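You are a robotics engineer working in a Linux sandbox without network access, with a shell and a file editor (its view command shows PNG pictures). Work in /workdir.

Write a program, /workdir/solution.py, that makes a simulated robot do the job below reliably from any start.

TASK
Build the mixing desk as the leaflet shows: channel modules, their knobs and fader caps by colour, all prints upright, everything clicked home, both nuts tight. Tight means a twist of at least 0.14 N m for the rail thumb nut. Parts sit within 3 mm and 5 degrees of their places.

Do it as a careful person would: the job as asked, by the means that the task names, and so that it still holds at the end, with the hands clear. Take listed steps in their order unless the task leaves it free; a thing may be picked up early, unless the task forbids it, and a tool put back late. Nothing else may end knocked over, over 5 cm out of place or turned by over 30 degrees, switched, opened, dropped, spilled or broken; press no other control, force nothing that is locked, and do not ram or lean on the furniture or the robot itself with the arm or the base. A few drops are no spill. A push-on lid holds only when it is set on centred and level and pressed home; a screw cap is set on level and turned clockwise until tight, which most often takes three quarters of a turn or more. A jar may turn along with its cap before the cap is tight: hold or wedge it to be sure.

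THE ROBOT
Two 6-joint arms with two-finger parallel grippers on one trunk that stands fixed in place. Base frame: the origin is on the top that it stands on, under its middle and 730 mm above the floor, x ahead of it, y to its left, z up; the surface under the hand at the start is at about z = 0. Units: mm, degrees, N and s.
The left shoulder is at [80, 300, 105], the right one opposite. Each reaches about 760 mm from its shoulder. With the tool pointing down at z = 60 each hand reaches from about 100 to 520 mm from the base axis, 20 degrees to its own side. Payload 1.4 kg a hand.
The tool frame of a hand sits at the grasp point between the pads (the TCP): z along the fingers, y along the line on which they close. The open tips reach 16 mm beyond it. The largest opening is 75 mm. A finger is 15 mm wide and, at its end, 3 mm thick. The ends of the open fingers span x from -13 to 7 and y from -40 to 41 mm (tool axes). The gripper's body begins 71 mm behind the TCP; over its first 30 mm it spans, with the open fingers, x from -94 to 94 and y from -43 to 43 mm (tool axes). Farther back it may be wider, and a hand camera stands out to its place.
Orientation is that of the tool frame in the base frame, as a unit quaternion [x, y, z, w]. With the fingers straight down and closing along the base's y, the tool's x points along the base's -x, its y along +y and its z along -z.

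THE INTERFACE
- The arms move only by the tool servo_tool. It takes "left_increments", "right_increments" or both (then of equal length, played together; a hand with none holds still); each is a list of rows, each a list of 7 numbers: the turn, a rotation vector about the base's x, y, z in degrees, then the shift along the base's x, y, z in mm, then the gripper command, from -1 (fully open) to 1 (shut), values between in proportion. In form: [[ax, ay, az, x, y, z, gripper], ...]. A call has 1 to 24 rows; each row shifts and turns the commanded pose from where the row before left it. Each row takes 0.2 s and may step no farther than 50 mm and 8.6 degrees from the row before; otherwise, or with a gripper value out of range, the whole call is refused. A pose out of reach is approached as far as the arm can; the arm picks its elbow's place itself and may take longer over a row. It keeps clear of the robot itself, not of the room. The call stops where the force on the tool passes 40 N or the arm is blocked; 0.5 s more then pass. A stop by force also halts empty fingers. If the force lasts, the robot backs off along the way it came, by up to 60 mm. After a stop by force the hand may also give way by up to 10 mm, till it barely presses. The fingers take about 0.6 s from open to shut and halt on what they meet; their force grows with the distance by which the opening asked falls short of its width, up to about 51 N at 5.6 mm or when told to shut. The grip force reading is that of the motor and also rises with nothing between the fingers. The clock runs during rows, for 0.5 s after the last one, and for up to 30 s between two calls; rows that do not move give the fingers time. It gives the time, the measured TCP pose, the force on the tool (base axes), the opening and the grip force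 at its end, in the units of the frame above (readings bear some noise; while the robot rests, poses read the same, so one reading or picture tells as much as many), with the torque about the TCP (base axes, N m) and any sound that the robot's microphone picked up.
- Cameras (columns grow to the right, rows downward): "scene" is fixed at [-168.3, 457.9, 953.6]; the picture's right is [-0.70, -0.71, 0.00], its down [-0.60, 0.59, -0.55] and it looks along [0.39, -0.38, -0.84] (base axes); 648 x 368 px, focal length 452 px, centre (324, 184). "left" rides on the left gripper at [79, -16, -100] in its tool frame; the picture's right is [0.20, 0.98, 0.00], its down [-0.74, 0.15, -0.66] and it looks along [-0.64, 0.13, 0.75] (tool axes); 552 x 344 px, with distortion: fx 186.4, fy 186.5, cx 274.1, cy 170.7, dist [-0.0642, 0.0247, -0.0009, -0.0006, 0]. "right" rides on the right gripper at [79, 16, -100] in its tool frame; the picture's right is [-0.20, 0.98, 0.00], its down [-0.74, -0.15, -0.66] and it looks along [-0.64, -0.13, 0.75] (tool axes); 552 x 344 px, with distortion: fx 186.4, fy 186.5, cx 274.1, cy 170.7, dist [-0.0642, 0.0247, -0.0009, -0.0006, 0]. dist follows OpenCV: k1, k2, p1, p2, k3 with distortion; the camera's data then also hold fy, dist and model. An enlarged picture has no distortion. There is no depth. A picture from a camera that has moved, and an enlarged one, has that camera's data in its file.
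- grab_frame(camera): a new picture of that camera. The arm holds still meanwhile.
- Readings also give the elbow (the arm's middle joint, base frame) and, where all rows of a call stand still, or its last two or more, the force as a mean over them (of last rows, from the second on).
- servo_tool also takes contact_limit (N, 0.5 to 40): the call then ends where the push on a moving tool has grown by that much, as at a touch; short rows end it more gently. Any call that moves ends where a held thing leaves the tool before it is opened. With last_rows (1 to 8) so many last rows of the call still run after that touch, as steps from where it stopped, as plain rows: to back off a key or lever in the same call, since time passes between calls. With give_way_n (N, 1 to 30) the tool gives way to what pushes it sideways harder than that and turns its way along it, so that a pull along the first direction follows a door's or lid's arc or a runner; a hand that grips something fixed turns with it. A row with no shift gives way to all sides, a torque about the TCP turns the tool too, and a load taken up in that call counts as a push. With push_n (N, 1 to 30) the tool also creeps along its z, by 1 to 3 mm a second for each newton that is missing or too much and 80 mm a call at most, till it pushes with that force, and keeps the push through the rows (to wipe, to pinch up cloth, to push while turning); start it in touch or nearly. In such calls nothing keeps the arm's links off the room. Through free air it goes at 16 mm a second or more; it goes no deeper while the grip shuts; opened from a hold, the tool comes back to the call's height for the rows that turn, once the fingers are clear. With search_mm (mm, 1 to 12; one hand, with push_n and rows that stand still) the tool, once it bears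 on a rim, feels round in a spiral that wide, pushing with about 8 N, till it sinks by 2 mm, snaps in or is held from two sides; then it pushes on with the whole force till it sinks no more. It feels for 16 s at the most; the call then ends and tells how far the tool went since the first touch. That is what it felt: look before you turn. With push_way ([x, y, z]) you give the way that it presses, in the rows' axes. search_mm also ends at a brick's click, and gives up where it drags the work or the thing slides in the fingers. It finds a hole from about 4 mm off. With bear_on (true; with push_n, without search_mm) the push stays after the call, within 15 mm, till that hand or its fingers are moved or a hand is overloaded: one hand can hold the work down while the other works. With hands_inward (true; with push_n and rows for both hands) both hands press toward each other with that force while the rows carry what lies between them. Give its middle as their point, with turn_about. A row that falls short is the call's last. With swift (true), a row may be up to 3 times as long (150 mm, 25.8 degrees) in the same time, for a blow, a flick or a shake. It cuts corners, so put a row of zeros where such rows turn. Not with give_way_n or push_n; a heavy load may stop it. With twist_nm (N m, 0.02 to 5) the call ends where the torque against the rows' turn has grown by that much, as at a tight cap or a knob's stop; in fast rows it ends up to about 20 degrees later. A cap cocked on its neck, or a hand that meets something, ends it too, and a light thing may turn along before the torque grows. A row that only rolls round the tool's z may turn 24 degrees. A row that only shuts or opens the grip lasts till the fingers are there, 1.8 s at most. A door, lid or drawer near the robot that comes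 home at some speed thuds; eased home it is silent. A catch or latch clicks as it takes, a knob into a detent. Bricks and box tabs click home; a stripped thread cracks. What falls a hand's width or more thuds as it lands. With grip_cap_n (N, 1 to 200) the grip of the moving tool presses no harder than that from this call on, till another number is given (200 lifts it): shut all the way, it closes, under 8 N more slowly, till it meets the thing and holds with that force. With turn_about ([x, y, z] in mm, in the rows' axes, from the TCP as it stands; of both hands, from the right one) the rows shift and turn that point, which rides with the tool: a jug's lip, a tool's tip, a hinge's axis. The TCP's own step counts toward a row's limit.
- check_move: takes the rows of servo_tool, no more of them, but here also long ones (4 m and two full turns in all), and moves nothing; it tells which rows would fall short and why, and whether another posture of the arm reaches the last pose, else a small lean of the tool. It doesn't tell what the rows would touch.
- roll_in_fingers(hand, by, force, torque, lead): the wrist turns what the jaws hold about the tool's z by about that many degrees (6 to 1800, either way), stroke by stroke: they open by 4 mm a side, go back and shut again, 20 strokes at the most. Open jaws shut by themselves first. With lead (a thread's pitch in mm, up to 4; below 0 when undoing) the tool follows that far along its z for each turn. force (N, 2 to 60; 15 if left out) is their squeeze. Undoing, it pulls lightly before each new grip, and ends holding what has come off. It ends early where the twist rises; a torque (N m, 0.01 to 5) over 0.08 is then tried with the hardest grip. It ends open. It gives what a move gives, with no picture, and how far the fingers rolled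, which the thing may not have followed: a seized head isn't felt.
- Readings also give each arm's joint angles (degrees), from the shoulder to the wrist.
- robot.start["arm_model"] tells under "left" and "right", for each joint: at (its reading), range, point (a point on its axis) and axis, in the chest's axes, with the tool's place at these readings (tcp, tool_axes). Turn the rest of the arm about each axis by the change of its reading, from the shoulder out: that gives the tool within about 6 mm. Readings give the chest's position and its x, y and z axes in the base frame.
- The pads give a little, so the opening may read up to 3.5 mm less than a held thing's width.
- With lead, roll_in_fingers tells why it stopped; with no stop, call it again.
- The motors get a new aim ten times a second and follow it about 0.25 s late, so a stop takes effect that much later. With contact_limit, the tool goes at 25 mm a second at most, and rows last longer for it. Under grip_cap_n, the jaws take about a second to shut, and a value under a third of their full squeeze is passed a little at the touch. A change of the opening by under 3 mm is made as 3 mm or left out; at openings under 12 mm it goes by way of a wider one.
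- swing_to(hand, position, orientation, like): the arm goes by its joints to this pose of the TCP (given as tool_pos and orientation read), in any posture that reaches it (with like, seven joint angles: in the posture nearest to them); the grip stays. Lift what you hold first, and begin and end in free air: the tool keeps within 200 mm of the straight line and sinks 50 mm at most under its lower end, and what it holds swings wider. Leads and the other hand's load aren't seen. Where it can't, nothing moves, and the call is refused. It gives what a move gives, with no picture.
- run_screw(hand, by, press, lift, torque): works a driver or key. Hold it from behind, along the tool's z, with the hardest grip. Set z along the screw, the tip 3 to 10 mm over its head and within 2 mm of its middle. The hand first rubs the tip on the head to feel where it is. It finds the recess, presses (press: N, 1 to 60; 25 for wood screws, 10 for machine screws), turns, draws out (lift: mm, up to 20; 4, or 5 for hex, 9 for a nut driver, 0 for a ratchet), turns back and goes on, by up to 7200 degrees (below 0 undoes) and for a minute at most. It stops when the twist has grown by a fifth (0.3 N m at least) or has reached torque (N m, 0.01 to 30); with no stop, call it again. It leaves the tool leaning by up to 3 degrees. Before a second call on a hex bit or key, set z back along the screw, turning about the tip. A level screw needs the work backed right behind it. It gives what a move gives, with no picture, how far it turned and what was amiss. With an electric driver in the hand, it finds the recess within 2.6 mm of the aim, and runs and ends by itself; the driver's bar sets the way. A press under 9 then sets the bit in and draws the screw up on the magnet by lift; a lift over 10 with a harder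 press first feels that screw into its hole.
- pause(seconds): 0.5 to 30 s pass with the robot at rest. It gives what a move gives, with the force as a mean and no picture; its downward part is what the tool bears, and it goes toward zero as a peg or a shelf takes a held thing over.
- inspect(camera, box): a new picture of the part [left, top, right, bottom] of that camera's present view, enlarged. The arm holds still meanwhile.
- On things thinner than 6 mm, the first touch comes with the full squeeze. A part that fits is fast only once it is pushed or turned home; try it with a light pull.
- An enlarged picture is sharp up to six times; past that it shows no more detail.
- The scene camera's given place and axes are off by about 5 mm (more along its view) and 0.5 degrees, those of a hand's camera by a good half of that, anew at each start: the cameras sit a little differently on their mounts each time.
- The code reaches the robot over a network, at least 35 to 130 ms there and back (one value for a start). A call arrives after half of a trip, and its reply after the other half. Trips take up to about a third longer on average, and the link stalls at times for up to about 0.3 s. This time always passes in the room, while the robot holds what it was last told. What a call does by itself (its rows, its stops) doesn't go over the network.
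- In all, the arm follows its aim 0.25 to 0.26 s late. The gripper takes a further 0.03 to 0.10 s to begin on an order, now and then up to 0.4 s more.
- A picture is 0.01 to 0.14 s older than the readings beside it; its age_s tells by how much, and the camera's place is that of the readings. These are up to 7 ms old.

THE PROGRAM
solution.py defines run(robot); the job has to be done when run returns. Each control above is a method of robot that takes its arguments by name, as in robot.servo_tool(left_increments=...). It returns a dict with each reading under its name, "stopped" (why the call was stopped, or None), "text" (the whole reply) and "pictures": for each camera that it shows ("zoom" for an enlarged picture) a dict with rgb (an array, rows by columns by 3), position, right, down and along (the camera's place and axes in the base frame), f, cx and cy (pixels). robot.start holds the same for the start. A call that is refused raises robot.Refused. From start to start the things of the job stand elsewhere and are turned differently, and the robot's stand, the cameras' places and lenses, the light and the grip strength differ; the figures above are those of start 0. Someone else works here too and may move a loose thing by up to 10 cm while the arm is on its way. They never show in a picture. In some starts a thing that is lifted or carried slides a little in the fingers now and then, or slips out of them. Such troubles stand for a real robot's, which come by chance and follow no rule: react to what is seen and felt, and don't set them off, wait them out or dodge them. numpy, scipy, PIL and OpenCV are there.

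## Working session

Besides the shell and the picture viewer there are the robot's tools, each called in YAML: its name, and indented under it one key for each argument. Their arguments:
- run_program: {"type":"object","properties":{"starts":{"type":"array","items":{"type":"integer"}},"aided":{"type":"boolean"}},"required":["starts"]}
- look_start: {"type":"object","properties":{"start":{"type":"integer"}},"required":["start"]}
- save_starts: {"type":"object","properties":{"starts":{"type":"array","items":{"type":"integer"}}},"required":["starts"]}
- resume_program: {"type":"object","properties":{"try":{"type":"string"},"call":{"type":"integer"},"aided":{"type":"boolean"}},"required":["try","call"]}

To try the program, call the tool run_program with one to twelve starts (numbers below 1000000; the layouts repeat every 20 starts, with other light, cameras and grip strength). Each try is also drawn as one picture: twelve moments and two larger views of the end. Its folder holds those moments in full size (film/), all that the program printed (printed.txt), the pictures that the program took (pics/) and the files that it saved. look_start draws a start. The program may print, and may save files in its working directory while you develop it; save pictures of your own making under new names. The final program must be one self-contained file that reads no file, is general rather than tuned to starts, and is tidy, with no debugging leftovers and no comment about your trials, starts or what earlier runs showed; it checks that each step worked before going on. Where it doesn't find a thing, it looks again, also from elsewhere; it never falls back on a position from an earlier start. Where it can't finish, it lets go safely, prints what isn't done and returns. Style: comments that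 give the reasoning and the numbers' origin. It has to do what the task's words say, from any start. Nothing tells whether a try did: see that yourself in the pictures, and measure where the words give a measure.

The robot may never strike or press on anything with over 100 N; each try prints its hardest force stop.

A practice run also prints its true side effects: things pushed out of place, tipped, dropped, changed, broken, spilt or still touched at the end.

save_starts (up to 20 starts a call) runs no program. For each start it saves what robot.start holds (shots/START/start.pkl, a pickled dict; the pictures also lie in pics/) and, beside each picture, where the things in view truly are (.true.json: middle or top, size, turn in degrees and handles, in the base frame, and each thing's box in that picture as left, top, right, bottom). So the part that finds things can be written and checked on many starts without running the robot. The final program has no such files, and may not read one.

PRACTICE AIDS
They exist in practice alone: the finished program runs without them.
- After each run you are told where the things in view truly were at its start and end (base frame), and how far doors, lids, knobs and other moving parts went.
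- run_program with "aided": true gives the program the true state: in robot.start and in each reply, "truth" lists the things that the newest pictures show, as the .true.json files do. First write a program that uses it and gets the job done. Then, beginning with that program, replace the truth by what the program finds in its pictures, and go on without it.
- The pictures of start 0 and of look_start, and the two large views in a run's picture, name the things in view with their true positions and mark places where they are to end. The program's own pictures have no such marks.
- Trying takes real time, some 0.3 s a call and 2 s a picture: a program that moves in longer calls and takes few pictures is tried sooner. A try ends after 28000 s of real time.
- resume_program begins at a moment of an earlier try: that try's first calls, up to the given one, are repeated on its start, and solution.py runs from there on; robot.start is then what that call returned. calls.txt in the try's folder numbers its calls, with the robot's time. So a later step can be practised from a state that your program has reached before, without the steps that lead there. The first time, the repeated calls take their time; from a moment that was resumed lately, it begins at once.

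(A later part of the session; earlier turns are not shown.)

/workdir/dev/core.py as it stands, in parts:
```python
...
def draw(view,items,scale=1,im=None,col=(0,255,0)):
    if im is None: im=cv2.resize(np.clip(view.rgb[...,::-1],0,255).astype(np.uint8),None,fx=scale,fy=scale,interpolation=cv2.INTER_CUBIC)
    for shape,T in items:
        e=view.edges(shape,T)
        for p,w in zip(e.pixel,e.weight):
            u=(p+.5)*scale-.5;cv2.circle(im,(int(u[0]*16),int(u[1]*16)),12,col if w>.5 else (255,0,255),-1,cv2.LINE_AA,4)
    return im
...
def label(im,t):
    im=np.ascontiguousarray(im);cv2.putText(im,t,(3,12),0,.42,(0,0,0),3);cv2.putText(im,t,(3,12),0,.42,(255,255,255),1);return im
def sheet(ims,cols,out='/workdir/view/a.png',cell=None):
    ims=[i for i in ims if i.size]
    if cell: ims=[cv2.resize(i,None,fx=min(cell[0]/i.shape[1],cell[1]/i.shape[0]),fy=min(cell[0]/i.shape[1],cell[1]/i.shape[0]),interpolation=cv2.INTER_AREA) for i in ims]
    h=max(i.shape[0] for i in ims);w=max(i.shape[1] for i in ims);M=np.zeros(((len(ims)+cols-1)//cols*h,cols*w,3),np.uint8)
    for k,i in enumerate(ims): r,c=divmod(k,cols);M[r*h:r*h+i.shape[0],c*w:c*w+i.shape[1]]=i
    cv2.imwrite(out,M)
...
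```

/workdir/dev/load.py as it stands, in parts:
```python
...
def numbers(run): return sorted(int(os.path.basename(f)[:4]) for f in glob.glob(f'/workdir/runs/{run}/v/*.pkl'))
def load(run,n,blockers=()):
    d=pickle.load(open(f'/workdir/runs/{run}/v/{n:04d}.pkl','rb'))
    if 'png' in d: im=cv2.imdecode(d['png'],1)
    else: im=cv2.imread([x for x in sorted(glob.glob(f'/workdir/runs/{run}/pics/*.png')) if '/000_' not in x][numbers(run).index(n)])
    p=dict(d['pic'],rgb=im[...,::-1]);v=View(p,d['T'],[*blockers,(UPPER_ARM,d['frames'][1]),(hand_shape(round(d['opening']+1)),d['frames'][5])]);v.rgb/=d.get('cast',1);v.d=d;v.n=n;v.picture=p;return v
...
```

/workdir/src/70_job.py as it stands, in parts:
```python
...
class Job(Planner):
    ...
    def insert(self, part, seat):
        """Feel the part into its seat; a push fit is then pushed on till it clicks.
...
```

run_program:
  starts: [100,101,106,107,109,110,111,112,114,115,117,119]
  aided: true

```text
start 100: the program ran to its end; ended at 983 s after 757 calls; force stops 0; side effects: none; picture: runs/037_start100/film.png
truly, at the start (base frame, mm): module clamp rail middle [138.0, -37.0, 10.0], turned -60.0 degrees; red channel module middle [429.0, 346.0, 34.0], turned -90.0 degrees; red channel knob middle [289.0, -183.0, 19.0], turned 35.0 degrees; green channel module middle [429.0, 407.0, 34.0], turned -90.0 degrees; yellow channel module middle [429.0, 224.0, 34.0], turned -90.0 degrees; green channel knob middle [198.0, -160.0, 9.0], turned -89.0 degrees; green fader cap middle [275.0, 325.0, 18.0], turned 24.0 degrees; yellow fader cap middle [293.0, 407.0, 18.0], turned -95.0 degrees; blue channel module middle [429.0, 285.0, 34.0], turned -90.0 degrees; blue channel knob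 middle [234.0, -235.0, 19.0], turned 102.0 degrees; blue fader cap middle [317.0, 365.0, 18.0], turned 115.0 degrees; yellow channel knob middle [244.0, -344.0, 9.0], turned -7.0 degrees; rail thumb nut middle [408.0, -210.0, 18.0], turned 174.0 degrees; rail thumb nut middle [433.0, -258.0, 18.0], turned -13.0 degrees; level meter module middle [483.0, -183.0, 29.0], turned -90.0 degrees; plug-in battery pack middle [464.0, -342.0, 24.0], turned 83.0 degrees
truly, at the end (base frame, mm): module clamp rail middle [415.0, 59.0, 66.0], turned -90.0 degrees; red channel module middle [353.0, 137.0, 59.0], turned -90.0 degrees; red channel knob middle [289.0, -183.0, 19.0], turned 35.0 degrees; red fader cap middle [242.0, 269.0, 18.0], turned -93.0 degrees; green channel module middle [354.0, 33.0, 59.0], turned -90.0 degrees; yellow channel module middle [354.0, 85.0, 59.0], turned -90.0 degrees; green channel knob middle [198.0, -160.0, 9.0], turned -89.0 degrees; green fader cap middle [275.0, 325.0, 18.0], turned 24.0 degrees; yellow fader cap middle [293.0, 407.0, 18.0], turned -95.0 degrees; blue channel module middle [355.0, -19.0, 59.0], turned -90.0 degrees; blue channel knob middle [234.0, -235.0, 19.0], turned 102.0 degrees; blue fader cap middle [317.0, 365.0, 18.0], turned 115.0 degrees; yellow channel knob middle [244.0, -344.0, 9.0], turned -7.0 degrees; rail thumb nut middle [408.0, -210.0, 18.0], turned 174.0 degrees; rail thumb nut middle [433.0, -258.0, 18.0], turned -13.0 degrees; level meter module middle [483.0, -183.0, 29.0], turned -90.0 degrees
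red module: it is not between the fingers as it should be
red module: stopped in row 4 (left hand): the held thing left the tool; the commanded pose is now the measured
yellow module: it is not between the fingers as it should be
green module: it is not between the fingers as it should be
blue module: it is not between the fingers as it should be
rail: it is not between the fingers as it should be
TIME CAP

start 101: the program ran to its end; ended at 894 s after 636 calls; force stops 0; side effects: none; picture: runs/037_start101/film.png
truly, at the start (base frame, mm): module clamp rail middle [145.0, -44.0, 10.0], turned -80.0 degrees; red channel module middle [429.0, 246.0, 34.0], turned -90.0 degrees; red fader cap middle [199.0, 68.0, 14.0], turned -101.0 degrees; green channel module middle [429.0, 307.0, 34.0], turned -90.0 degrees; yellow channel module middle [429.0, 124.0, 34.0], turned -90.0 degrees; green channel knob middle [239.0, -225.0, 19.0], turned 147.0 degrees; green fader cap middle [198.0, 205.0, 14.0], turned 124.0 degrees; yellow fader cap middle [237.0, 294.0, 18.0], turned 124.0 degrees; blue channel module middle [429.0, 185.0, 34.0], turned -90.0 degrees; blue channel knob middle [273.0, -360.0, 19.0], turned -90.0 degrees; blue fader cap middle [254.0, 230.0, 18.0], turned 15.0 degrees; yellow channel knob middle [268.0, -391.0, 19.0], turned 6.0 degrees; rail thumb nut middle [403.0, -275.0, 18.0], turned -90.0 degrees; rail thumb nut middle [403.0, -335.0, 18.0], turned -90.0 degrees; level meter module middle [521.0, -320.0, 27.0], turned 66.0 degrees; plug-in battery pack middle [212.0, -416.0, 29.0], turned 112.0 degrees
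truly, at the end (base frame, mm): module clamp rail middle [415.0, -41.0, 66.0], turned -90.0 degrees; red channel module middle [353.0, 37.0, 59.0], turned -90.0 degrees; red channel knob middle [228.0, -273.0, 19.0], turned 116.0 degrees; red fader cap middle [180.0, 81.0, 8.0], turned -116.0 degrees; green channel module middle [354.0, -67.0, 59.0], turned -90.0 degrees; yellow channel module middle [354.0, -15.0, 59.0], turned -90.0 degrees; green fader cap middle [198.0, 205.0, 14.0], turned 124.0 degrees; yellow fader cap middle [237.0, 294.0, 18.0], turned 124.0 degrees; blue channel module middle [354.0, -119.0, 59.0], turned -90.0 degrees; blue channel knob middle [273.0, -360.0, 19.0], turned -90.0 degrees; blue fader cap middle [254.0, 230.0, 18.0], turned 15.0 degrees; yellow channel knob middle [268.0, -391.0, 19.0], turned 6.0 degrees; rail thumb nut middle [403.0, -275.0, 18.0], turned -90.0 degrees; rail thumb nut middle [403.0, -335.0, 18.0], turned -90.0 degrees; level meter module middle [521.0, -320.0, 27.0], turned 66.0 degrees; plug-in battery pack middle [212.0, -416.0, 29.0], turned 112.0 degrees
red module: it is not between the fingers as it should be
yellow module: it is not between the fingers as it should be
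yellow module: it is not to be found
yellow module: stopped in row 4 (right hand): the held thing left the tool; the commanded pose is now the meas
green module: it is not between the fingers as it should be
blue module: it is not between the fingers as it should be
rail: stopped in row 7 (right hand): the held thing left the tool; the commanded pose is now the measured one
TIME CAP

start 106: the program ran to its end; ended at 930 s after 592 calls; force stops 0; side effects: none; picture: runs/037_start106/film.png
truly, at the start (base frame, mm): module clamp rail middle [162.0, -61.0, 16.0], turned -43.0 degrees; red channel module middle [429.0, 246.0, 34.0], turned -90.0 degrees; red channel knob middle [231.0, -308.0, 19.0], turned -78.0 degrees; red fader cap middle [189.0, 156.0, 8.0], turned 7.0 degrees; green channel module middle [429.0, 307.0, 34.0], turned -90.0 degrees; yellow channel module middle [429.0, 124.0, 34.0], turned -90.0 degrees; green fader cap middle [319.0, 187.0, 18.0], turned 85.0 degrees; yellow fader cap middle [319.0, 322.0, 18.0], turned 51.0 degrees; blue channel module middle [429.0, 185.0, 34.0], turned -90.0 degrees; blue channel knob middle [273.0, -360.0, 19.0], turned -90.0 degrees; blue fader cap middle [256.0, 249.0, 18.0], turned -27.0 degrees; yellow channel knob middle [223.0, -395.0, 19.0], turned 41.0 degrees; rail thumb nut middle [429.0, -272.0, 18.0], turned -176.0 degrees; rail thumb nut middle [426.0, -361.0, 18.0], turned 29.0 degrees; level meter module middle [496.0, -275.0, 29.0], turned -55.0 degrees; plug-in battery pack middle [557.0, -390.0, 29.0], turned -65.0 degrees
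truly, at the end (base frame, mm): module clamp rail middle [416.0, -41.0, 66.0], turned -90.0 degrees; red channel module middle [354.0, 37.0, 59.0], turned -90.0 degrees; red channel knob middle [231.0, -308.0, 19.0], turned -78.0 degrees; red fader cap middle [189.0, 156.0, 8.0], turned 7.0 degrees; green channel module middle [354.0, -67.0, 59.0], turned -90.0 degrees; yellow channel module middle [354.0, -15.0, 59.0], turned -90.0 degrees; green channel knob middle [235.0, -191.0, 19.0], turned -5.0 degrees; green fader cap middle [319.0, 187.0, 18.0], turned 85.0 degrees; yellow fader cap middle [319.0, 322.0, 18.0], turned 51.0 degrees; blue channel module middle [354.0, -119.0, 59.0], turned -90.0 degrees; blue channel knob middle [273.0, -360.0, 19.0], turned -90.0 degrees; blue fader cap middle [256.0, 249.0, 18.0], turned -27.0 degrees; yellow channel knob middle [223.0, -395.0, 19.0], turned 41.0 degrees; rail thumb nut middle [429.0, -272.0, 18.0], turned -176.0 degrees; rail thumb nut middle [426.0, -361.0, 18.0], turned 29.0 degrees; level meter module middle [496.0, -275.0, 29.0], turned -55.0 degrees
red module: it is not between the fingers as it should be
yellow module: it is not between the fingers as it should be
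green module: stopped in row 4 (left hand): the held thing left the tool; the commanded pose is now the measur
blue module: it is not between the fingers as it should be
rail: it is not between the fingers as it should be
rail: it is not between the fingers as it should be
rail: it is no longer where it was
TIME CAP

start 107: the program ran to its end; ended at 1582 s after 639 calls; force stops 0; side effects: none; picture: runs/037_start107/film.png
truly, at the start (base frame, mm): module clamp rail middle [129.0, 89.0, 17.0], turned -122.0 degrees; red channel module middle [379.0, 396.0, 34.0], turned -90.0 degrees; red channel knob middle [161.0, -160.0, 19.0], turned 45.0 degrees; red fader cap middle [148.0, 211.0, 14.0], turned -75.0 degrees; green channel module middle [379.0, 457.0, 34.0], turned -90.0 degrees; yellow channel module middle [379.0, 274.0, 34.0], turned -90.0 degrees; green channel knob middle [142.0, -71.0, 9.0], turned -89.0 degrees; green fader cap middle [265.0, 314.0, 18.0], turned 37.0 degrees; yellow fader cap middle [244.0, 488.0, 14.0], turned -26.0 degrees; blue channel module middle [379.0, 335.0, 34.0], turned -90.0 degrees; blue channel knob middle [215.0, -178.0, 19.0], turned -142.0 degrees; yellow channel knob middle [165.0, -257.0, 19.0], turned -20.0 degrees; rail thumb nut middle [395.0, -122.0, 18.0], turned 128.0 degrees; rail thumb nut middle [388.0, -164.0, 18.0], turned 160.0 degrees; level meter module middle [477.0, -148.0, 25.0], turned 173.0 degrees; plug-in battery pack middle [500.0, -264.0, 29.0], turned -127.0 degrees
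truly, at the end (base frame, mm): module clamp rail middle [306.0, 85.0, 78.0], turned -89.0 degrees; red channel module middle [303.0, 187.0, 59.0], turned -90.0 degrees; red channel knob middle [161.0, -160.0, 19.0], turned 45.0 degrees; red fader cap middle [147.0, 211.0, 13.0], turned -76.0 degrees; green channel module middle [304.0, 83.0, 59.0], turned -90.0 degrees; yellow channel module middle [305.0, 135.0, 59.0], turned -90.0 degrees; green channel knob middle [142.0, -71.0, 9.0], turned -89.0 degrees; green fader cap middle [265.0, 314.0, 18.0], turned 37.0 degrees; blue channel module middle [305.0, 31.0, 59.0], turned -90.0 degrees; blue channel knob middle [215.0, -178.0, 19.0], turned -142.0 degrees; blue fader cap middle [213.0, 404.0, 18.0], turned 34.0 degrees; yellow channel knob middle [165.0, -257.0, 19.0], turned -20.0 degrees; rail thumb nut middle [395.0, -122.0, 18.0], turned 128.0 degrees; rail thumb nut middle [388.0, -164.0, 18.0], turned 160.0 degrees; level meter module middle [477.0, -148.0, 25.0], turned 173.0 degrees; plug-in battery pack middle [500.0, -264.0, 29.0], turned -127.0 degrees
red module: it is not between the fingers as it should be
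yellow module: it is not between the fingers as it should be
green module: it is not between the fingers as it should be
blue module: it is not between the fingers as it should be
rail: it is not between the fingers as it should be
rail: BUG TypeError('cannot unpack non-iterable NoneType object')
rail: BUG TypeError('cannot unpack non-iterable NoneType object')
rail: BUG TypeError('cannot unpack non-iterable NoneType object')
rail: BUG TypeError('cannot unpack non-iterable NoneType object')
rail: stopped in row 5 (left hand): the held thing left the tool; the commanded pose is now the measured one
TIME CAP

start 109: the program ran to its end; ended at 1420 s after 508 calls; force stops 0; side effects: none; picture: runs/037_start109/film.png
truly, at the start (base frame, mm): module clamp rail middle [193.0, 60.0, 10.0], turned -87.0 degrees; red channel module middle [429.0, 446.0, 34.0], turned -90.0 degrees; red channel knob middle [193.0, -121.0, 9.0], turned 94.0 degrees; red fader cap middle [322.0, 308.0, 18.0], turned 113.0 degrees; green channel module middle [407.0, 544.0, 25.0], turned 90.0 degrees; yellow channel module middle [429.0, 324.0, 34.0], turned -90.0 degrees; green channel knob middle [260.0, -51.0, 19.0], turned -67.0 degrees; green fader cap middle [308.0, 394.0, 18.0], turned -21.0 degrees; blue channel module middle [429.0, 385.0, 34.0], turned -90.0 degrees; blue channel knob middle [228.0, -149.0, 19.0], turned 101.0 degrees; blue fader cap middle [229.0, 415.0, 18.0], turned 38.0 degrees; yellow channel knob middle [239.0, -198.0, 19.0], turned -88.0 degrees; rail thumb nut middle [403.0, -75.0, 18.0], turned -90.0 degrees; rail thumb nut middle [380.0, -115.0, 18.0], turned -83.0 degrees; level meter module middle [483.0, -83.0, 29.0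], turned -90.0 degrees; plug-in battery pack middle [558.0, -136.0, 29.0], turned 130.0 degrees
truly, at the end (base frame, mm): module clamp rail middle [193.0, 60.0, 10.0], turned -87.0 degrees; red channel module middle [353.0, 237.0, 59.0], turned -90.0 degrees; red channel knob middle [193.0, -121.0, 9.0], turned 94.0 degrees; red fader cap middle [321.0, 308.0, 18.0], turned 113.0 degrees; green channel module middle [354.0, 133.0, 59.0], turned -90.0 degrees; yellow channel module middle [354.0, 185.0, 59.0], turned -90.0 degrees; green channel knob middle [260.0, -51.0, 19.0], turned -67.0 degrees; green fader cap middle [308.0, 394.0, 18.0], turned -21.0 degrees; yellow fader cap middle [198.0, 466.0, 14.0], turned 41.0 degrees; blue channel module middle [429.0, 385.0, 34.0], turned -90.0 degrees; blue channel knob middle [228.0, -149.0, 19.0], turned 101.0 degrees; blue fader cap middle [229.0, 415.0, 18.0], turned 38.0 degrees; yellow channel knob middle [239.0, -198.0, 19.0], turned -88.0 degrees; rail thumb nut middle [403.0, -75.0, 18.0], turned -90.0 degrees; rail thumb nut middle [380.0, -115.0, 18.0], turned -83.0 degrees; level meter module middle [483.0, -83.0, 29.0], turned -90.0 degrees
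red module: it is not between the fingers as it should be
TIME CAP

start 110: the program ran to its end; ended at 954 s after 685 calls; force stops 0; side effects: none; picture: runs/037_start110/film.png
truly, at the start (base frame, mm): module clamp rail middle [152.0, -71.0, 10.0], turned -93.0 degrees; red channel module middle [429.0, 146.0, 34.0], turned -90.0 degrees; red channel knob middle [216.0, -436.0, 19.0], turned -135.0 degrees; red fader cap middle [261.0, 17.0, 18.0], turned 21.0 degrees; green channel module middle [416.0, 225.0, 32.0], turned -66.0 degrees; yellow channel module middle [429.0, 24.0, 34.0], turned -90.0 degrees; green channel knob middle [210.0, -388.0, 19.0], turned -79.0 degrees; green fader cap middle [227.0, 56.0, 18.0], turned -5.0 degrees; yellow fader cap middle [246.0, 198.0, 18.0], turned -165.0 degrees; blue channel module middle [429.0, 85.0, 34.0], turned -90.0 degrees; blue channel knob middle [273.0, -460.0, 19.0], turned -90.0 degrees; blue fader cap middle [200.0, 135.0, 15.0], turned -114.0 degrees; yellow channel knob middle [217.0, -520.0, 19.0], turned 133.0 degrees; rail thumb nut middle [400.0, -364.0, 18.0], turned -2.0 degrees; rail thumb nut middle [402.0, -422.0, 18.0], turned 32.0 degrees; level meter module middle [471.0, -384.0, 29.0], turned 52.0 degrees
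truly, at the end (base frame, mm): module clamp rail middle [416.0, -140.0, 66.0], turned -90.0 degrees; red channel module middle [354.0, -63.0, 59.0], turned -90.0 degrees; red fader cap middle [249.0, 64.0, 18.0], turned 69.0 degrees; green channel module middle [353.0, -167.0, 59.0], turned -90.0 degrees; yellow channel module middle [353.0, -115.0, 59.0], turned -90.0 degrees; green fader cap middle [221.0, 58.0, 18.0], turned -18.0 degrees; yellow fader cap middle [246.0, 198.0, 18.0], turned -165.0 degrees; blue channel module middle [354.0, -219.0, 59.0], turned -90.0 degrees; blue fader cap middle [200.0, 135.0, 14.0], turned -113.0 degrees; rail thumb nut middle [400.0, -364.0, 18.0], turned -2.0 degrees; plug-in battery pack middle [571.0, -509.0, 29.0], turned -144.0 degrees; stub aerial middle [403.0, -495.0, 59.0], turned -90.0 degrees; headphone level knob middle [338.0, -385.0, 19.0], turned -90.0 degrees; mixing desk case middle [378.0, -175.0, 50.0], turned -90.0 degrees; mixing desk work board middle [473.0, -150.0, 20.0], turned -90.0 degrees; mixing desk leaflet middle [637.0, -150.0, 143.0], turned -90.0 degrees
red module: it is not between the fingers as it should be
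yellow module: it is not between the fingers as it should be
green module: it is not between the fingers as it should be
blue module: it is not between the fingers as it should be
blue module: it does not go in
rail: it is not between the fingers as it should be
TIME CAP

start 111: the program ran to its end; ended at 1345 s after 964 calls; force stops 0; side effects: none; picture: runs/037_start111/film.png
truly, at the start (base frame, mm): module clamp rail middle [101.0, 62.0, 10.0], turned 91.0 degrees; red channel module middle [379.0, 346.0, 34.0], turned -90.0 degrees; red channel knob middle [223.0, -213.0, 19.0], turned -90.0 degrees; red fader cap middle [214.0, 218.0, 18.0], turned 177.0 degrees; green channel module middle [379.0, 407.0, 34.0], turned -90.0 degrees; yellow channel module middle [379.0, 224.0, 34.0], turned -90.0 degrees; green channel knob middle [165.0, -156.0, 19.0], turned 11.0 degrees; green fader cap middle [199.0, 271.0, 18.0], turned 21.0 degrees; yellow fader cap middle [257.0, 384.0, 18.0], turned 39.0 degrees; blue channel module middle [379.0, 285.0, 34.0], turned -90.0 degrees; blue channel knob middle [207.0, -258.0, 19.0], turned 10.0 degrees; blue fader cap middle [197.0, 355.0, 18.0], turned -100.0 degrees; yellow channel knob middle [222.0, -352.0, 9.0], turned 5.0 degrees; rail thumb nut middle [377.0, -163.0, 18.0], turned -122.0 degrees; rail thumb nut middle [353.0, -235.0, 18.0], turned -90.0 degrees; level meter module middle [433.0, -183.0, 29.0], turned -90.0 degrees
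truly, at the end (base frame, mm): module clamp rail middle [366.0, 59.0, 66.0], turned 91.0 degrees; red channel module middle [305.0, 137.0, 59.0], turned -90.0 degrees; red channel knob middle [223.0, -213.0, 19.0], turned -90.0 degrees; red fader cap middle [214.0, 218.0, 18.0], turned 177.0 degrees; green channel module middle [304.0, 33.0, 59.0], turned -90.0 degrees; yellow channel module middle [304.0, 85.0, 59.0], turned -90.0 degrees; green channel knob middle [165.0, -156.0, 19.0], turned 11.0 degrees; green fader cap middle [199.0, 271.0, 18.0], turned 21.0 degrees; yellow fader cap middle [257.0, 384.0, 18.0], turned 39.0 degrees; blue channel module middle [305.0, -19.0, 59.0], turned -90.0 degrees; blue channel knob middle [207.0, -258.0, 19.0], turned 10.0 degrees; blue fader cap middle [197.0, 355.0, 18.0], turned -100.0 degrees; yellow channel knob middle [222.0, -352.0, 9.0], turned 5.0 degrees; rail thumb nut middle [377.0, -163.0, 18.0], turned -122.0 degrees; rail thumb nut middle [353.0, -235.0, 18.0], turned -90.0 degrees; level meter module middle [433.0, -183.0, 29.0], turned -90.0 degrees
red module: it is not between the fingers as it should be
yellow module: it is not between the fingers as it should be
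yellow module: it does not go in
green module: it is not between the fingers as it should be
blue module: it is not between the fingers as it should be
rail: it is not between the fingers as it should be
rail: it is no longer where it was
TIME CAP

start 112: the program ran to its end; ended at 829 s after 653 calls; force stops 0; side effects: none; picture: runs/037_start112/film.png
truly, at the start (base frame, mm): module clamp rail middle [140.0, 55.0, 18.0], turned 117.0 degrees; red channel module middle [379.0, 396.0, 34.0], turned -90.0 degrees; red channel knob middle [249.0, -179.0, 19.0], turned 60.0 degrees; red fader cap middle [193.0, 209.0, 18.0], turned 174.0 degrees; green channel module middle [379.0, 457.0, 34.0], turned -90.0 degrees; yellow channel module middle [379.0, 274.0, 34.0], turned -90.0 degrees; green channel knob middle [182.0, -82.0, 19.0], turned 80.0 degrees; green fader cap middle [200.0, 357.0, 18.0], turned -102.0 degrees; yellow fader cap middle [145.0, 473.0, 8.0], turned 29.0 degrees; blue channel module middle [379.0, 335.0, 34.0], turned -90.0 degrees; blue channel knob middle [180.0, -220.0, 19.0], turned -1.0 degrees; blue fader cap middle [175.0, 404.0, 18.0], turned 6.0 degrees; yellow channel knob middle [226.0, -293.0, 9.0], turned 161.0 degrees; rail thumb nut middle [389.0, -109.0, 18.0], turned 86.0 degrees; rail thumb nut middle [407.0, -192.0, 18.0], turned 155.0 degrees; level meter module middle [433.0, -133.0, 29.0], turned -90.0 degrees
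truly, at the end (base frame, mm): module clamp rail middle [366.0, 109.0, 66.0], turned 90.0 degrees; red channel module middle [304.0, 187.0, 59.0], turned -90.0 degrees; red channel knob middle [249.0, -179.0, 19.0], turned 60.0 degrees; red fader cap middle [193.0, 209.0, 18.0], turned 174.0 degrees; green channel module middle [304.0, 83.0, 59.0], turned -90.0 degrees; yellow channel module middle [304.0, 135.0, 59.0], turned -90.0 degrees; green channel knob middle [182.0, -82.0, 19.0], turned 80.0 degrees; green fader cap middle [200.0, 357.0, 18.0], turned -102.0 degrees; yellow fader cap middle [145.0, 473.0, 8.0], turned 29.0 degrees; blue channel module middle [304.0, 31.0, 59.0], turned -90.0 degrees; blue channel knob middle [180.0, -220.0, 19.0], turned -1.0 degrees; blue fader cap middle [175.0, 404.0, 18.0], turned 6.0 degrees; yellow channel knob middle [226.0, -293.0, 9.0], turned 161.0 degrees; rail thumb nut middle [389.0, -109.0, 18.0], turned 86.0 degrees; rail thumb nut middle [407.0, -192.0, 18.0], turned 155.0 degrees; level meter module middle [433.0, -133.0, 29.0], turned -90.0 degrees
red module: it is not between the fingers as it should be
yellow module: it is not between the fingers as it should be
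green module: it is not between the fingers as it should be
blue module: it is not between the fingers as it should be
rail: it is not between the fingers as it should be
TIME CAP

start 114: the program ran to its end; ended at 1016 s after 663 calls; force stops 0; side effects: none; picture: runs/037_start114/film.png
truly, at the start (base frame, mm): module clamp rail middle [174.0, -44.0, 10.0], turned 87.0 degrees; red channel module middle [429.0, 46.0, 34.0], turned -90.0 degrees; red channel knob middle [273.0, -513.0, 19.0], turned -90.0 degrees; red fader cap middle [304.0, -66.0, 18.0], turned 179.0 degrees; green channel module middle [429.0, 107.0, 34.0], turned -90.0 degrees; yellow channel module middle [429.0, -76.0, 34.0], turned -90.0 degrees; green channel knob middle [234.0, -486.0, 19.0], turned 59.0 degrees; green fader cap middle [270.0, -12.0, 18.0], turned 157.0 degrees; yellow fader cap middle [317.0, 84.0, 18.0], turned 176.0 degrees; blue channel module middle [429.0, -15.0, 34.0], turned -90.0 degrees; blue channel knob middle [221.0, -532.0, 19.0], turned -149.0 degrees; blue fader cap middle [253.0, 68.0, 18.0], turned 45.0 degrees; rail thumb nut middle [431.0, -453.0, 18.0], turned -161.0 degrees; rail thumb nut middle [403.0, -535.0, 18.0], turned -90.0 degrees; level meter module middle [557.0, -508.0, 27.0], turned -5.0 degrees; plug-in battery pack middle [518.0, -614.0, 29.0], turned 73.0 degrees
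truly, at the end (base frame, mm): module clamp rail middle [416.0, -241.0, 66.0], turned -90.0 degrees; red channel module middle [353.0, -163.0, 59.0], turned -90.0 degrees; red channel knob middle [273.0, -513.0, 19.0], turned -90.0 degrees; red fader cap middle [304.0, -66.0, 18.0], turned 179.0 degrees; green channel module middle [354.0, -267.0, 59.0], turned -90.0 degrees; yellow channel module middle [354.0, -215.0, 59.0], turned -90.0 degrees; green channel knob middle [234.0, -486.0, 19.0], turned 59.0 degrees; green fader cap middle [270.0, -12.0, 18.0], turned 157.0 degrees; yellow fader cap middle [317.0, 84.0, 18.0], turned 176.0 degrees; blue channel module middle [354.0, -319.0, 59.0], turned -90.0 degrees; blue channel knob middle [221.0, -532.0, 19.0], turned -149.0 degrees; blue fader cap middle [253.0, 68.0, 18.0], turned 45.0 degrees; yellow channel knob middle [244.0, -627.0, 19.0], turned -152.0 degrees; rail thumb nut middle [431.0, -453.0, 18.0], turned -161.0 degrees; rail thumb nut middle [403.0, -535.0, 18.0], turned -90.0 degrees; level meter module middle [557.0, -508.0, 27.0], turned -5.0 degrees
red module: it is not between the fingers as it should be
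yellow module: it is not between the fingers as it should be
green module: it is not between the fingers as it should be
blue module: it is not between the fingers as it should be
blue module: it is not to be found
rail: it is not between the fingers as it should be
TIME CAP

start 115: the program ran to its end; ended at 808 s after 561 calls; force stops 0; side effects: none; picture: runs/037_start115/film.png
truly, at the start (base frame, mm): module clamp rail middle [194.0, -40.0, 17.0], turned -105.0 degrees; red channel module middle [429.0, 246.0, 34.0], turned -90.0 degrees; red channel knob middle [237.0, -290.0, 19.0], turned 31.0 degrees; green channel module middle [429.0, 307.0, 34.0], turned -90.0 degrees; yellow channel module middle [429.0, 124.0, 34.0], turned -90.0 degrees; green channel knob middle [273.0, -266.0, 19.0], turned -90.0 degrees; green fader cap middle [277.0, 185.0, 18.0], turned -152.0 degrees; yellow fader cap middle [262.0, 283.0, 18.0], turned -94.0 degrees; blue channel module middle [429.0, 185.0, 34.0], turned -90.0 degrees; blue channel knob middle [282.0, -354.0, 19.0], turned -88.0 degrees; blue fader cap middle [225.0, 232.0, 18.0], turned -4.0 degrees; yellow channel knob middle [283.0, -439.0, 9.0], turned 40.0 degrees; rail thumb nut middle [384.0, -294.0, 18.0], turned -144.0 degrees; rail thumb nut middle [428.0, -327.0, 18.0], turned 129.0 degrees; level meter module middle [483.0, -283.0, 29.0], turned -90.0 degrees; plug-in battery pack middle [525.0, -478.0, 19.0], turned 28.0 degrees
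truly, at the end (base frame, mm): module clamp rail middle [416.0, -40.0, 66.0], turned -90.0 degrees; red channel module middle [353.0, 37.0, 59.0], turned -90.0 degrees; red channel knob middle [237.0, -290.0, 19.0], turned 31.0 degrees; red fader cap middle [220.0, 85.0, 18.0], turned 67.0 degrees; green channel module middle [354.0, -67.0, 59.0], turned -90.0 degrees; yellow channel module middle [353.0, -15.0, 59.0], turned -90.0 degrees; green channel knob middle [273.0, -266.0, 19.0], turned -90.0 degrees; green fader cap middle [277.0, 185.0, 18.0], turned -152.0 degrees; yellow fader cap middle [262.0, 283.0, 18.0], turned -94.0 degrees; blue channel module middle [354.0, -119.0, 59.0], turned -90.0 degrees; blue channel knob middle [282.0, -354.0, 19.0], turned -88.0 degrees; blue fader cap middle [225.0, 232.0, 18.0], turned -4.0 degrees; yellow channel knob middle [283.0, -439.0, 9.0], turned 40.0 degrees; rail thumb nut middle [384.0, -294.0, 18.0], turned -144.0 degrees; rail thumb nut middle [428.0, -327.0, 18.0], turned 129.0 degrees; level meter module middle [483.0, -283.0, 29.0], turned -90.0 degrees
red module: it is not between the fingers as it should be
yellow module: it is not between the fingers as it should be
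green module: it is not between the fingers as it should be
blue module: it is not between the fingers as it should be
rail: it is not between the fingers as it should be
TIME CAP

start 117: the program ran to its end; ended at 1021 s after 721 calls; force stops 0; side effects: none; picture: runs/037_start117/film.png
truly, at the start (base frame, mm): module clamp rail middle [132.0, 22.0, 16.0], turned 73.0 degrees; red channel module middle [379.0, 396.0, 34.0], turned -90.0 degrees; red channel knob middle [179.0, -184.0, 19.0], turned 78.0 degrees; red fader cap middle [143.0, 312.0, 13.0], turned -62.0 degrees; green channel module middle [379.0, 457.0, 34.0], turned -90.0 degrees; yellow channel module middle [379.0, 274.0, 34.0], turned -90.0 degrees; green channel knob middle [210.0, -136.0, 19.0], turned 8.0 degrees; green fader cap middle [217.0, 329.0, 18.0], turned 131.0 degrees; yellow fader cap middle [182.0, 439.0, 18.0], turned 1.0 degrees; blue channel module middle [379.0, 335.0, 34.0], turned -90.0 degrees; blue channel knob middle [223.0, -210.0, 19.0], turned -90.0 degrees; blue fader cap middle [133.0, 394.0, 8.0], turned 153.0 degrees; yellow channel knob middle [245.0, -294.0, 9.0], turned -76.0 degrees; rail thumb nut middle [374.0, -144.0, 18.0], turned -105.0 degrees; rail thumb nut middle [343.0, -203.0, 18.0], turned 41.0 degrees; level meter module middle [433.0, -133.0, 29.0], turned -90.0 degrees
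truly, at the end (base frame, mm): module clamp rail middle [367.0, 108.0, 66.0], turned 90.0 degrees; red channel module middle [304.0, 187.0, 59.0], turned -90.0 degrees; red channel knob middle [179.0, -184.0, 19.0], turned 78.0 degrees; red fader cap middle [143.0, 312.0, 13.0], turned -62.0 degrees; green channel module middle [304.0, 83.0, 59.0], turned -90.0 degrees; yellow channel module middle [233.0, 598.0, 18.0], turned 150.0 degrees; green channel knob middle [210.0, -136.0, 19.0], turned 8.0 degrees; yellow fader cap middle [182.0, 439.0, 18.0], turned 1.0 degrees; blue channel module middle [304.0, 31.0, 59.0], turned -90.0 degrees; blue channel knob middle [223.0, -210.0, 19.0], turned -90.0 degrees; blue fader cap middle [133.0, 394.0, 8.0], turned 153.0 degrees; yellow channel knob middle [245.0, -294.0, 9.0], turned -76.0 degrees; plug-in battery pack middle [515.0, -272.0, 29.0], turned 31.0 degrees; headphone level knob middle [292.0, -168.0, 19.0], turned 132.0 degrees; large master knob middle [288.0, -215.0, 20.0], turned -90.0 degrees; mixing desk case middle [328.0, 75.0, 50.0], turned -90.0 degrees
red module: it is not between the fingers as it should be
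yellow module: it is not between the fingers as it should be
SKIP yellow module
green module: it is not between the fingers as it should be
blue module: it is not between the fingers as it should be
rail: it is not between the fingers as it should be
TIME CAP

start 119: the program ran to its end; ended at 1201 s after 798 calls; force stops 0; side effects: none; picture: runs/037_start119/film.png
truly, at the start (base frame, mm): module clamp rail middle [113.0, -58.0, 10.0], turned 86.0 degrees; red channel module middle [379.0, 246.0, 34.0], turned -90.0 degrees; red channel knob middle [186.0, -309.0, 19.0], turned 67.0 degrees; red fader cap middle [243.0, 124.0, 18.0], turned -82.0 degrees; green channel module middle [379.0, 307.0, 34.0], turned -90.0 degrees; yellow channel module middle [379.0, 124.0, 34.0], turned -90.0 degrees; green fader cap middle [142.0, 166.0, 8.0], turned 30.0 degrees; yellow fader cap middle [223.0, 355.0, 8.0], turned -86.0 degrees; blue channel module middle [379.0, 185.0, 34.0], turned -90.0 degrees; blue channel knob middle [145.0, -349.0, 9.0], turned -77.0 degrees; blue fader cap middle [147.0, 262.0, 13.0], turned 120.0 degrees; yellow channel knob middle [253.0, -428.0, 19.0], turned -62.0 degrees; rail thumb nut middle [353.0, -275.0, 18.0], turned -90.0 degrees; rail thumb nut middle [379.0, -312.0, 18.0], turned 178.0 degrees; level meter module middle [433.0, -283.0, 29.0], turned -90.0 degrees; plug-in battery pack middle [474.0, -413.0, 26.0], turned -58.0 degrees
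truly, at the end (base frame, mm): module clamp rail middle [366.0, -42.0, 66.0], turned 90.0 degrees; red channel module middle [304.0, 37.0, 59.0], turned -90.0 degrees; red channel knob middle [186.0, -309.0, 19.0], turned 67.0 degrees; red fader cap middle [243.0, 124.0, 18.0], turned -82.0 degrees; green channel module middle [304.0, -67.0, 59.0], turned -90.0 degrees; yellow channel module middle [304.0, -15.0, 59.0], turned -90.0 degrees; green fader cap middle [142.0, 166.0, 8.0], turned 30.0 degrees; yellow fader cap middle [223.0, 355.0, 8.0], turned -86.0 degrees; blue channel module middle [350.0, 450.0, 18.0], turned 0.0 degrees; blue channel knob middle [145.0, -349.0, 9.0], turned -77.0 degrees; blue fader cap middle [146.0, 262.0, 13.0], turned 119.0 degrees; yellow channel knob middle [253.0, -428.0, 19.0], turned -62.0 degrees; rail thumb nut middle [353.0, -275.0, 18.0], turned -90.0 degrees; rail thumb nut middle [379.0, -312.0, 18.0], turned 178.0 degrees; level meter module middle [433.0, -283.0, 29.0], turned -90.0 degrees; plug-in battery pack middle [474.0, -413.0, 26.0], turned -59.0 degrees
red module: it is not between the fingers as it should be
yellow module: it is not between the fingers as it should be
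green module: it is not between the fingers as it should be
blue module: it is not between the fingers as it should be
SKIP blue module
rail: it is not between the fingers as it should be
TIME CAP
```

```bash
cd /workdir; grep -A14 BUG runs/037_start107/log.txt | head -16 | cut -c1-160; grep -E "DROP|PRINT|choose|PUT|SEAT|HAUL|HOME|SURVEY" runs/037_start107/log.txt | tail -22 | cut -c1-150; echo; grep -E "DROP|PRINT|choose|PUT|SEAT|HAUL|HOME|SURVEY" runs/037_start109/log.txt | tail -24 | cut -c1-150
```

```text
[ 1572 c447] BUG Traceback (most recent call last):
  File "/workdir/dev/tracer.py", line 99, in guarded
    try: return fp(s,*a)
                ~~^^^^^^
  File "/workdir/dev/tracer.py", line 7, in g
    r=f(s,*a,**k)
  File "/workdir/dev/tracer.py", line 7, in g
    r=f(s,*a,**k)
  File "/workdir/dev/tracer.py", line 7, in g
    r=f(s,*a,**k)
  File "/workdir/src/70_job.py", line 412, in fit_part
    self.find(part)
    ~~~~~~~~~^^^^^^
  File "/workdir/src/55_blobs.py", line 219, in find
    self.survey([part], part.last_seen, (100, 100))
--
[ 1024 c341] PRINT blue module: it is not between the fingers as it should be
[ 1045 c348] SURVEY 1 blue module [-39.9 -40.7  30.7]
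[ 1092 c367] choose blue module left cost 1.1 lean 4 w 34.6 hold [ 0.  0. 22.] 0
[ 1114 c376] SEAT blue module lean 1 q [-43.  26.  85.  70.   1. -45.]
[ 1168 c391] HOME blue module click
[ 1170 c392] choose rail left cost 0.7 lean 9 w 18 hold [-0.   2.8 25.8] 10
[ 1195 c401] SEAT rail lean 10 q [-33.  21.  87.  68.   9.  55.]
[ 1200 c402] DROP rail 7 10 [-42.4  26.7 124.8]
[ 1208 c407] PRINT rail: it is not between the fingers as it should be
[ 1219 c414] SURVEY 1 rail [33.6 37.2 62.2]
[ 1572 c447] PRINT rail: BUG TypeError('cannot unpack non-iterable NoneType object')
[ 1588 c450] SURVEY 1 rail [33.6 37.2 62.2]
[ 1694 c462] PRINT rail: BUG TypeError('cannot unpack non-iterable NoneType object')
[ 1711 c465] SURVEY 1 rail [33.6 37.2 62.2]
[ 2285 c514] PRINT rail: BUG TypeError('cannot unpack non-iterable NoneType object')
[ 2300 c517] SURVEY 1 rail [ -38.3 -109.7   17.3]
[ 2526 c548] PRINT rail: BUG TypeError('cannot unpack non-iterable NoneType object')
[ 2539 c551] SURVEY 1 rail [  -5.6 -156.3   18.1]
[ 3153 c605] choose rail left cost 2.0 lean 1 w 18 hold [ 0. 20. 26.] 0
[ 3169 c612] PRINT rail: stopped in row 5 (left hand): the held thing left the tool; the commanded pose is now the measured one
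[ 3179 c619] SURVEY 1 rail [-23.3  13.2  64.8]
[ 3310 c639] PRINT TIME CAP

[  109 c43] SURVEY 20 red module [0. 0. 0.]
[ 2627 c284] choose red module left cost 0.1 lean 2 w 34.6 hold [ 0.  0. 22.] 0
[ 2651 c293] SEAT red module lean 0 q [-10.  12. 103.  63.   2. -10.]
[ 2656 c294] DROP red module 7 9 [-16.9 167.4  69.6]
[ 2664 c299] PRINT red module: it is not between the fingers as it should be
[ 2677 c306] SURVEY 1 red module [-32.6 114.   34.6]
[ 2699 c313] choose red module left cost 5.6 lean 42 w 34.6 hold [-27.    0.   26.7] 10
[ 2720 c321] SEAT red module lean 11 q [-14.  -3. 118.  53.  -2. -13.]
[ 2786 c336] HOME red module click
[ 2788 c337] choose yellow module left cost 0.6 lean 1 w 34.6 hold [ 0.  0. 22.] 0
[ 2809 c345] SEAT yellow module lean 1 q [-19.  15. 100.  63.   2. -19.]
[ 2816 c346] DROP yellow module 11 11 [-33.5  60.5  44.4]
[ 3099 c430] HOME yellow module click
[ 3102 c431] choose green module left cost 11.6 lean 9 w 19.7 hold [ 51.  -12.    9.9] 90
[ 3126 c441] PUT green module lean 43 at [-173.6  486.3  -34.3] tilt 48.5
[ 3137 c442] DROP green module 14 15 [-127.1  527.8   11.7]
[ 3154 c453] SURVEY 1 green module [-191.   491.8   -3.8]
[ 3164 c456] choose green module left cost 14.4 lean 1 w 19.7 hold [-50.  -12.    9.9] 90
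[ 3182 c464] PUT green module lean 42 at [-272.6  515.   -34.1] tilt 48.5
[ 3206 c476] SURVEY 1 green module [-279.3  515.6  -25.9]
[ 3220 c480] choose green module left cost 2.4 lean 35 w 34.6 hold [-0.   0.  24.5] 0
[ 3238 c488] SEAT green module lean 0 q [-27.  19.  93.  64.   2. -27.]
[ 3318 c508] HOME green module click
[ 3318 c508] PRINT TIME CAP
```

```bash
cd /workdir; grep -E "yellow module" runs/037_start117/log.txt | grep -E "DROP|choose|PUT|SEAT|HAUL|HOME" | head -24| cut -c1-150; echo;  grep -E "blue module" runs/037_start119/log.txt | grep -E "DROP|choose|PUT|SEAT|HAUL|HOME" | head -14 | cut -c1-150; grep -n "def module_shape" -A16 src/20_shapes.py
```

```text
[  569 c178] choose yellow module left cost 0.6 lean 0 w 34.6 hold [-0.  0. 22.] 0
[  583 c186] SEAT yellow module lean 1 q [-32.  10. 105.  62.   0. -31.]
[  586 c187] DROP yellow module 4 9 [ 14.1 139.4  89.3]
[  684 c226] choose yellow module left cost 46.6 lean 0 w 34.6 hold [ 0.  0. -2.] 180
[  708 c234] PUT yellow module lean 32 at [-109.5  517.6  -18.7] tilt 148.0
[  748 c248] choose yellow module left cost 51.5 lean 38 w 34.6 hold [ 0.  0. -2.] 180
[  772 c260] PUT yellow module lean 32 at [-102.4  510.5  -18.3] tilt 148.0
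[  802 c275] choose yellow module left cost 55.8 lean 41 w 34.6 hold [ 0.   0.  -4.5] 180
[  821 c284] PUT yellow module lean 31 at [-109.5  517.6  -18.8] tilt 148.0
[  852 c299] choose yellow module left cost 57.6 lean 39 w 34.6 hold [-0.  0. -2.] 180
[  868 c309] PUT yellow module lean 32 at [-105.   509.8  -18.4] tilt 148.0
[  892 c324] choose yellow module left cost 61.0 lean 41 w 34.6 hold [ 0.   0.  -4.5] 180
[  912 c332] PUT yellow module lean 32 at [-110.2  515.   -18.9] tilt 148.0
[  952 c347] choose yellow module left cost 63.1 lean 37 w 34.6 hold [ 0.  0. -2.] 180
[  977 c359] PUT yellow module lean 32 at [-105.   509.8  -18.4] tilt 148.0
[ 1018 c373] choose yellow module left cost 67.3 lean 42 w 34.6 hold [-0.   0.  -4.5] 180
[ 1039 c381] PUT yellow module lean 31 at [-109.5  517.6  -18.7] tilt 148.0
[ 1081 c396] choose yellow module left cost 69.6 lean 38 w 34.6 hold [-0.  0. -2.] 180
[ 1104 c406] PUT yellow module lean 31 at [-102.4  510.5  -18.4] tilt 148.0
[ 1138 c420] choose yellow module left cost 73.8 lean 41 w 34.6 hold [ 0.   0.  -4.5] 180
[ 1156 c429] PUT yellow module lean 31 at [-109.5  512.4  -18.7] tilt 148.0
[ 1194 c444] choose yellow module left cost 75.8 lean 39 w 34.6 hold [ 0.   0.  -4.5] 180
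[ 1210 c452] PUT yellow module lean 32 at [-105.   509.8  -18.5] tilt 148.0
[ 1252 c466] choose yellow module left cost 79.0 lean 41 w 34.6 hold [ 0.   0.  -4.5] 180

[ 1055 c355] choose blue module left cost 2.6 lean 20 w 34.6 hold [-28.1   0.   21.3] 20
[ 1082 c365] SEAT blue module lean 20 q [-65.  42.  58.  72. -17. -64.]
[ 1086 c366] DROP blue module 5 14 [ 19.8 140.8  92.8]
[ 1243 c423] choose blue module left cost 46.7 lean 7 w 34.6 hold [ 0.  0. -2.] 180
[ 1278 c434] PUT blue module lean 32 at [ 39.8 265.   -8.4] tilt 148.0
[ 1330 c450] choose blue module left cost 53.2 lean 40 w 34.6 hold [ 0. -0. -7.] 180
[ 1353 c459] PUT blue module lean 32 at [ 14.8 540.  -18.7] tilt 148.0
[ 1400 c475] choose blue module left cost 54.9 lean 39 w 34.6 hold [ 0.   0.  -4.5] 180
[ 1420 c484] PUT blue module lean 32 at [ 14.8 540.  -18.8] tilt 148.0
[ 1453 c499] choose blue module left cost 57.8 lean 39 w 34.6 hold [ 0.   0.  -4.5] 180
[ 1471 c509] PUT blue module lean 32 at [ 39.8 265.   -8.5] tilt 148.0
[ 1526 c526] choose blue module left cost 62.0 lean 40 w 34.6 hold [-0.  0. -7.] 180
[ 1546 c534] PUT blue module lean 32 at [ 14.8 540.  -18.7] tilt 148.0
[ 1586 c551] choose blue module left cost 63.8 lean 39 w 34.6 hold [ 0.   0.  -4.5] 180
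93:def module_shape(colour):
94-    top = MODULE_HEIGHT
95-    solids = [box((-60, 60), (-17.3, 17.3), (0, top), 0.99, hue=PAINTS[colour]),
96-              box((60, 82), (-12, 12), (0, TAB_HEIGHT)), card(x=(-35, 35)),
97-              box(span(FADER_X, 7.8), (-1.05, 1.05), (top, top + TANG_HEIGHT))]
98-    marks = [patch((-23.8, 0), (55.5, 2.9), top, light=-1)]
99-    marks += [patch((-50.6 + 6.63 * k, y), (0.8, 5.6), top, *print_on(colour))
100-              for k in range(9) for y in (-8.9, 8.9)]
101-    return Shape(solids + shaft((GAIN_X, 0), top), marks, 3)
102-
103-
104-def rail_shape():
105-    holes = [bore(3.9, z, (0, y), seen=3) for z in (0, RAIL_HEIGHT) for y in (-52, 52)]
106-    return Shape([box((-9, 9), (-98, 98), (0, RAIL_HEIGHT))], holes, 3, mirrors=True)
107-
108-
109-def nut_shape():
```

```bash
cd /workdir; grep -A40 "c447\] BUG" runs/037_start107/log.txt | sed -n 16,34p | cut -c1-140 | grep -v '~~\|\^\^'; grep -E "study rail|clash" runs/037_start107/log.txt | tail -14 | cut -c1-150; cat > /tmp/v.py <<'E'
import sys;sys.path.insert(0,'/workdir/dev')
from load import *
run='037_start107';ns=[n for n in numbers(run) if n>412]
ims=[]
for n in ns:
    v=load(run,n);tr=[t for t in v.d['truth'] or [] if 'rail' in t['name'] and 'nut' not in t['name']]
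    if tr and (n<430 or 595<n<612): ims.append(label(draw(v,[]),f"{n} {np.round(tr[0]['centre'])} t{tr[0]['tilt']}"))
sheet(ims[:3]+ims[-3:],3)
E
python /tmp/v.py
```

```text
  File "/workdir/dev/tracer.py", line 7, in g
    r=f(s,*a,**k)
  File "/workdir/src/55_blobs.py", line 189, in survey
    self.identify(arm, view, thorough)
  File "/workdir/src/55_blobs.py", line 153, in identify
    part, found = recognise(view, blob, [p for p in parts if p.long], floor, thorough)
  File "/workdir/src/55_blobs.py", line 117, in recognise
    best = best_fit(part, view, stage(part))
  File "/workdir/src/55_blobs.py", line 112, in <lambda>
    lambda part: propped(part, blob, view, floor)
  File "/workdir/src/55_blobs.py", line 90, in propped
    return [part.settled(T, view.eye, floor) for T in rolled]
  File "/workdir/src/45_parts.py", line 180, in settled
[ 2306 c520] study rail 520 True [  -4.2 -152.5   -0.4] tilt 81.9 ev [245. 223.]
[ 2310 c522] study rail 522 False [  -4.2 -152.5   -0.4] tilt 81.9 ev [245. 223.]
[ 2345 c534] study rail 534 False [ 86.5 -56.5  19.6] tilt 69.9 ev [0. 0.]
[ 2347 c534] study rail 534 True [  -5.5 -160.3    2. ] tilt 6.3 ev [138. 155.]
[ 2357 c535] study rail 535 False [  -5.5 -160.3    2. ] tilt 6.3 ev [138. 155.]
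[ 2394 c539] study rail 539 False [-18.4 -32.9  25.3] tilt 111.5 ev [0. 0.]
[ 2494 c545] study rail 545 True [  -5.6 -156.3   18.1] tilt 100.4 ev [143. 135.]
[ 2503 c546] study rail 546 False [  -5.6 -156.3   18.1] tilt 100.4 ev [143. 135.]
[ 2690 c573] study rail 573 False [-79.5 -37.7  30. ] tilt 64.2 ev [0. 0.]
[ 3014 c589] study rail 589 False [-104.8  -46.9   11.6] tilt 111.1 ev [0. 0.]
[ 3145 c602] study rail 602 True [-22.1  16.7  29.7] tilt 0.7 ev [312. 245.]
[ 3148 c603] study rail 603 True [-22.5  16.9  29.7] tilt 0.9 ev [649. 359.]
[ 3153 c605] study rail 605 True [-23.9  13.1  30.3] tilt 0.5 ev [1001.  446.]
[ 3159 c607] study rail 607 True [-24.5  14.1  30.3] tilt 0.3 ev [1231.  584.]
```

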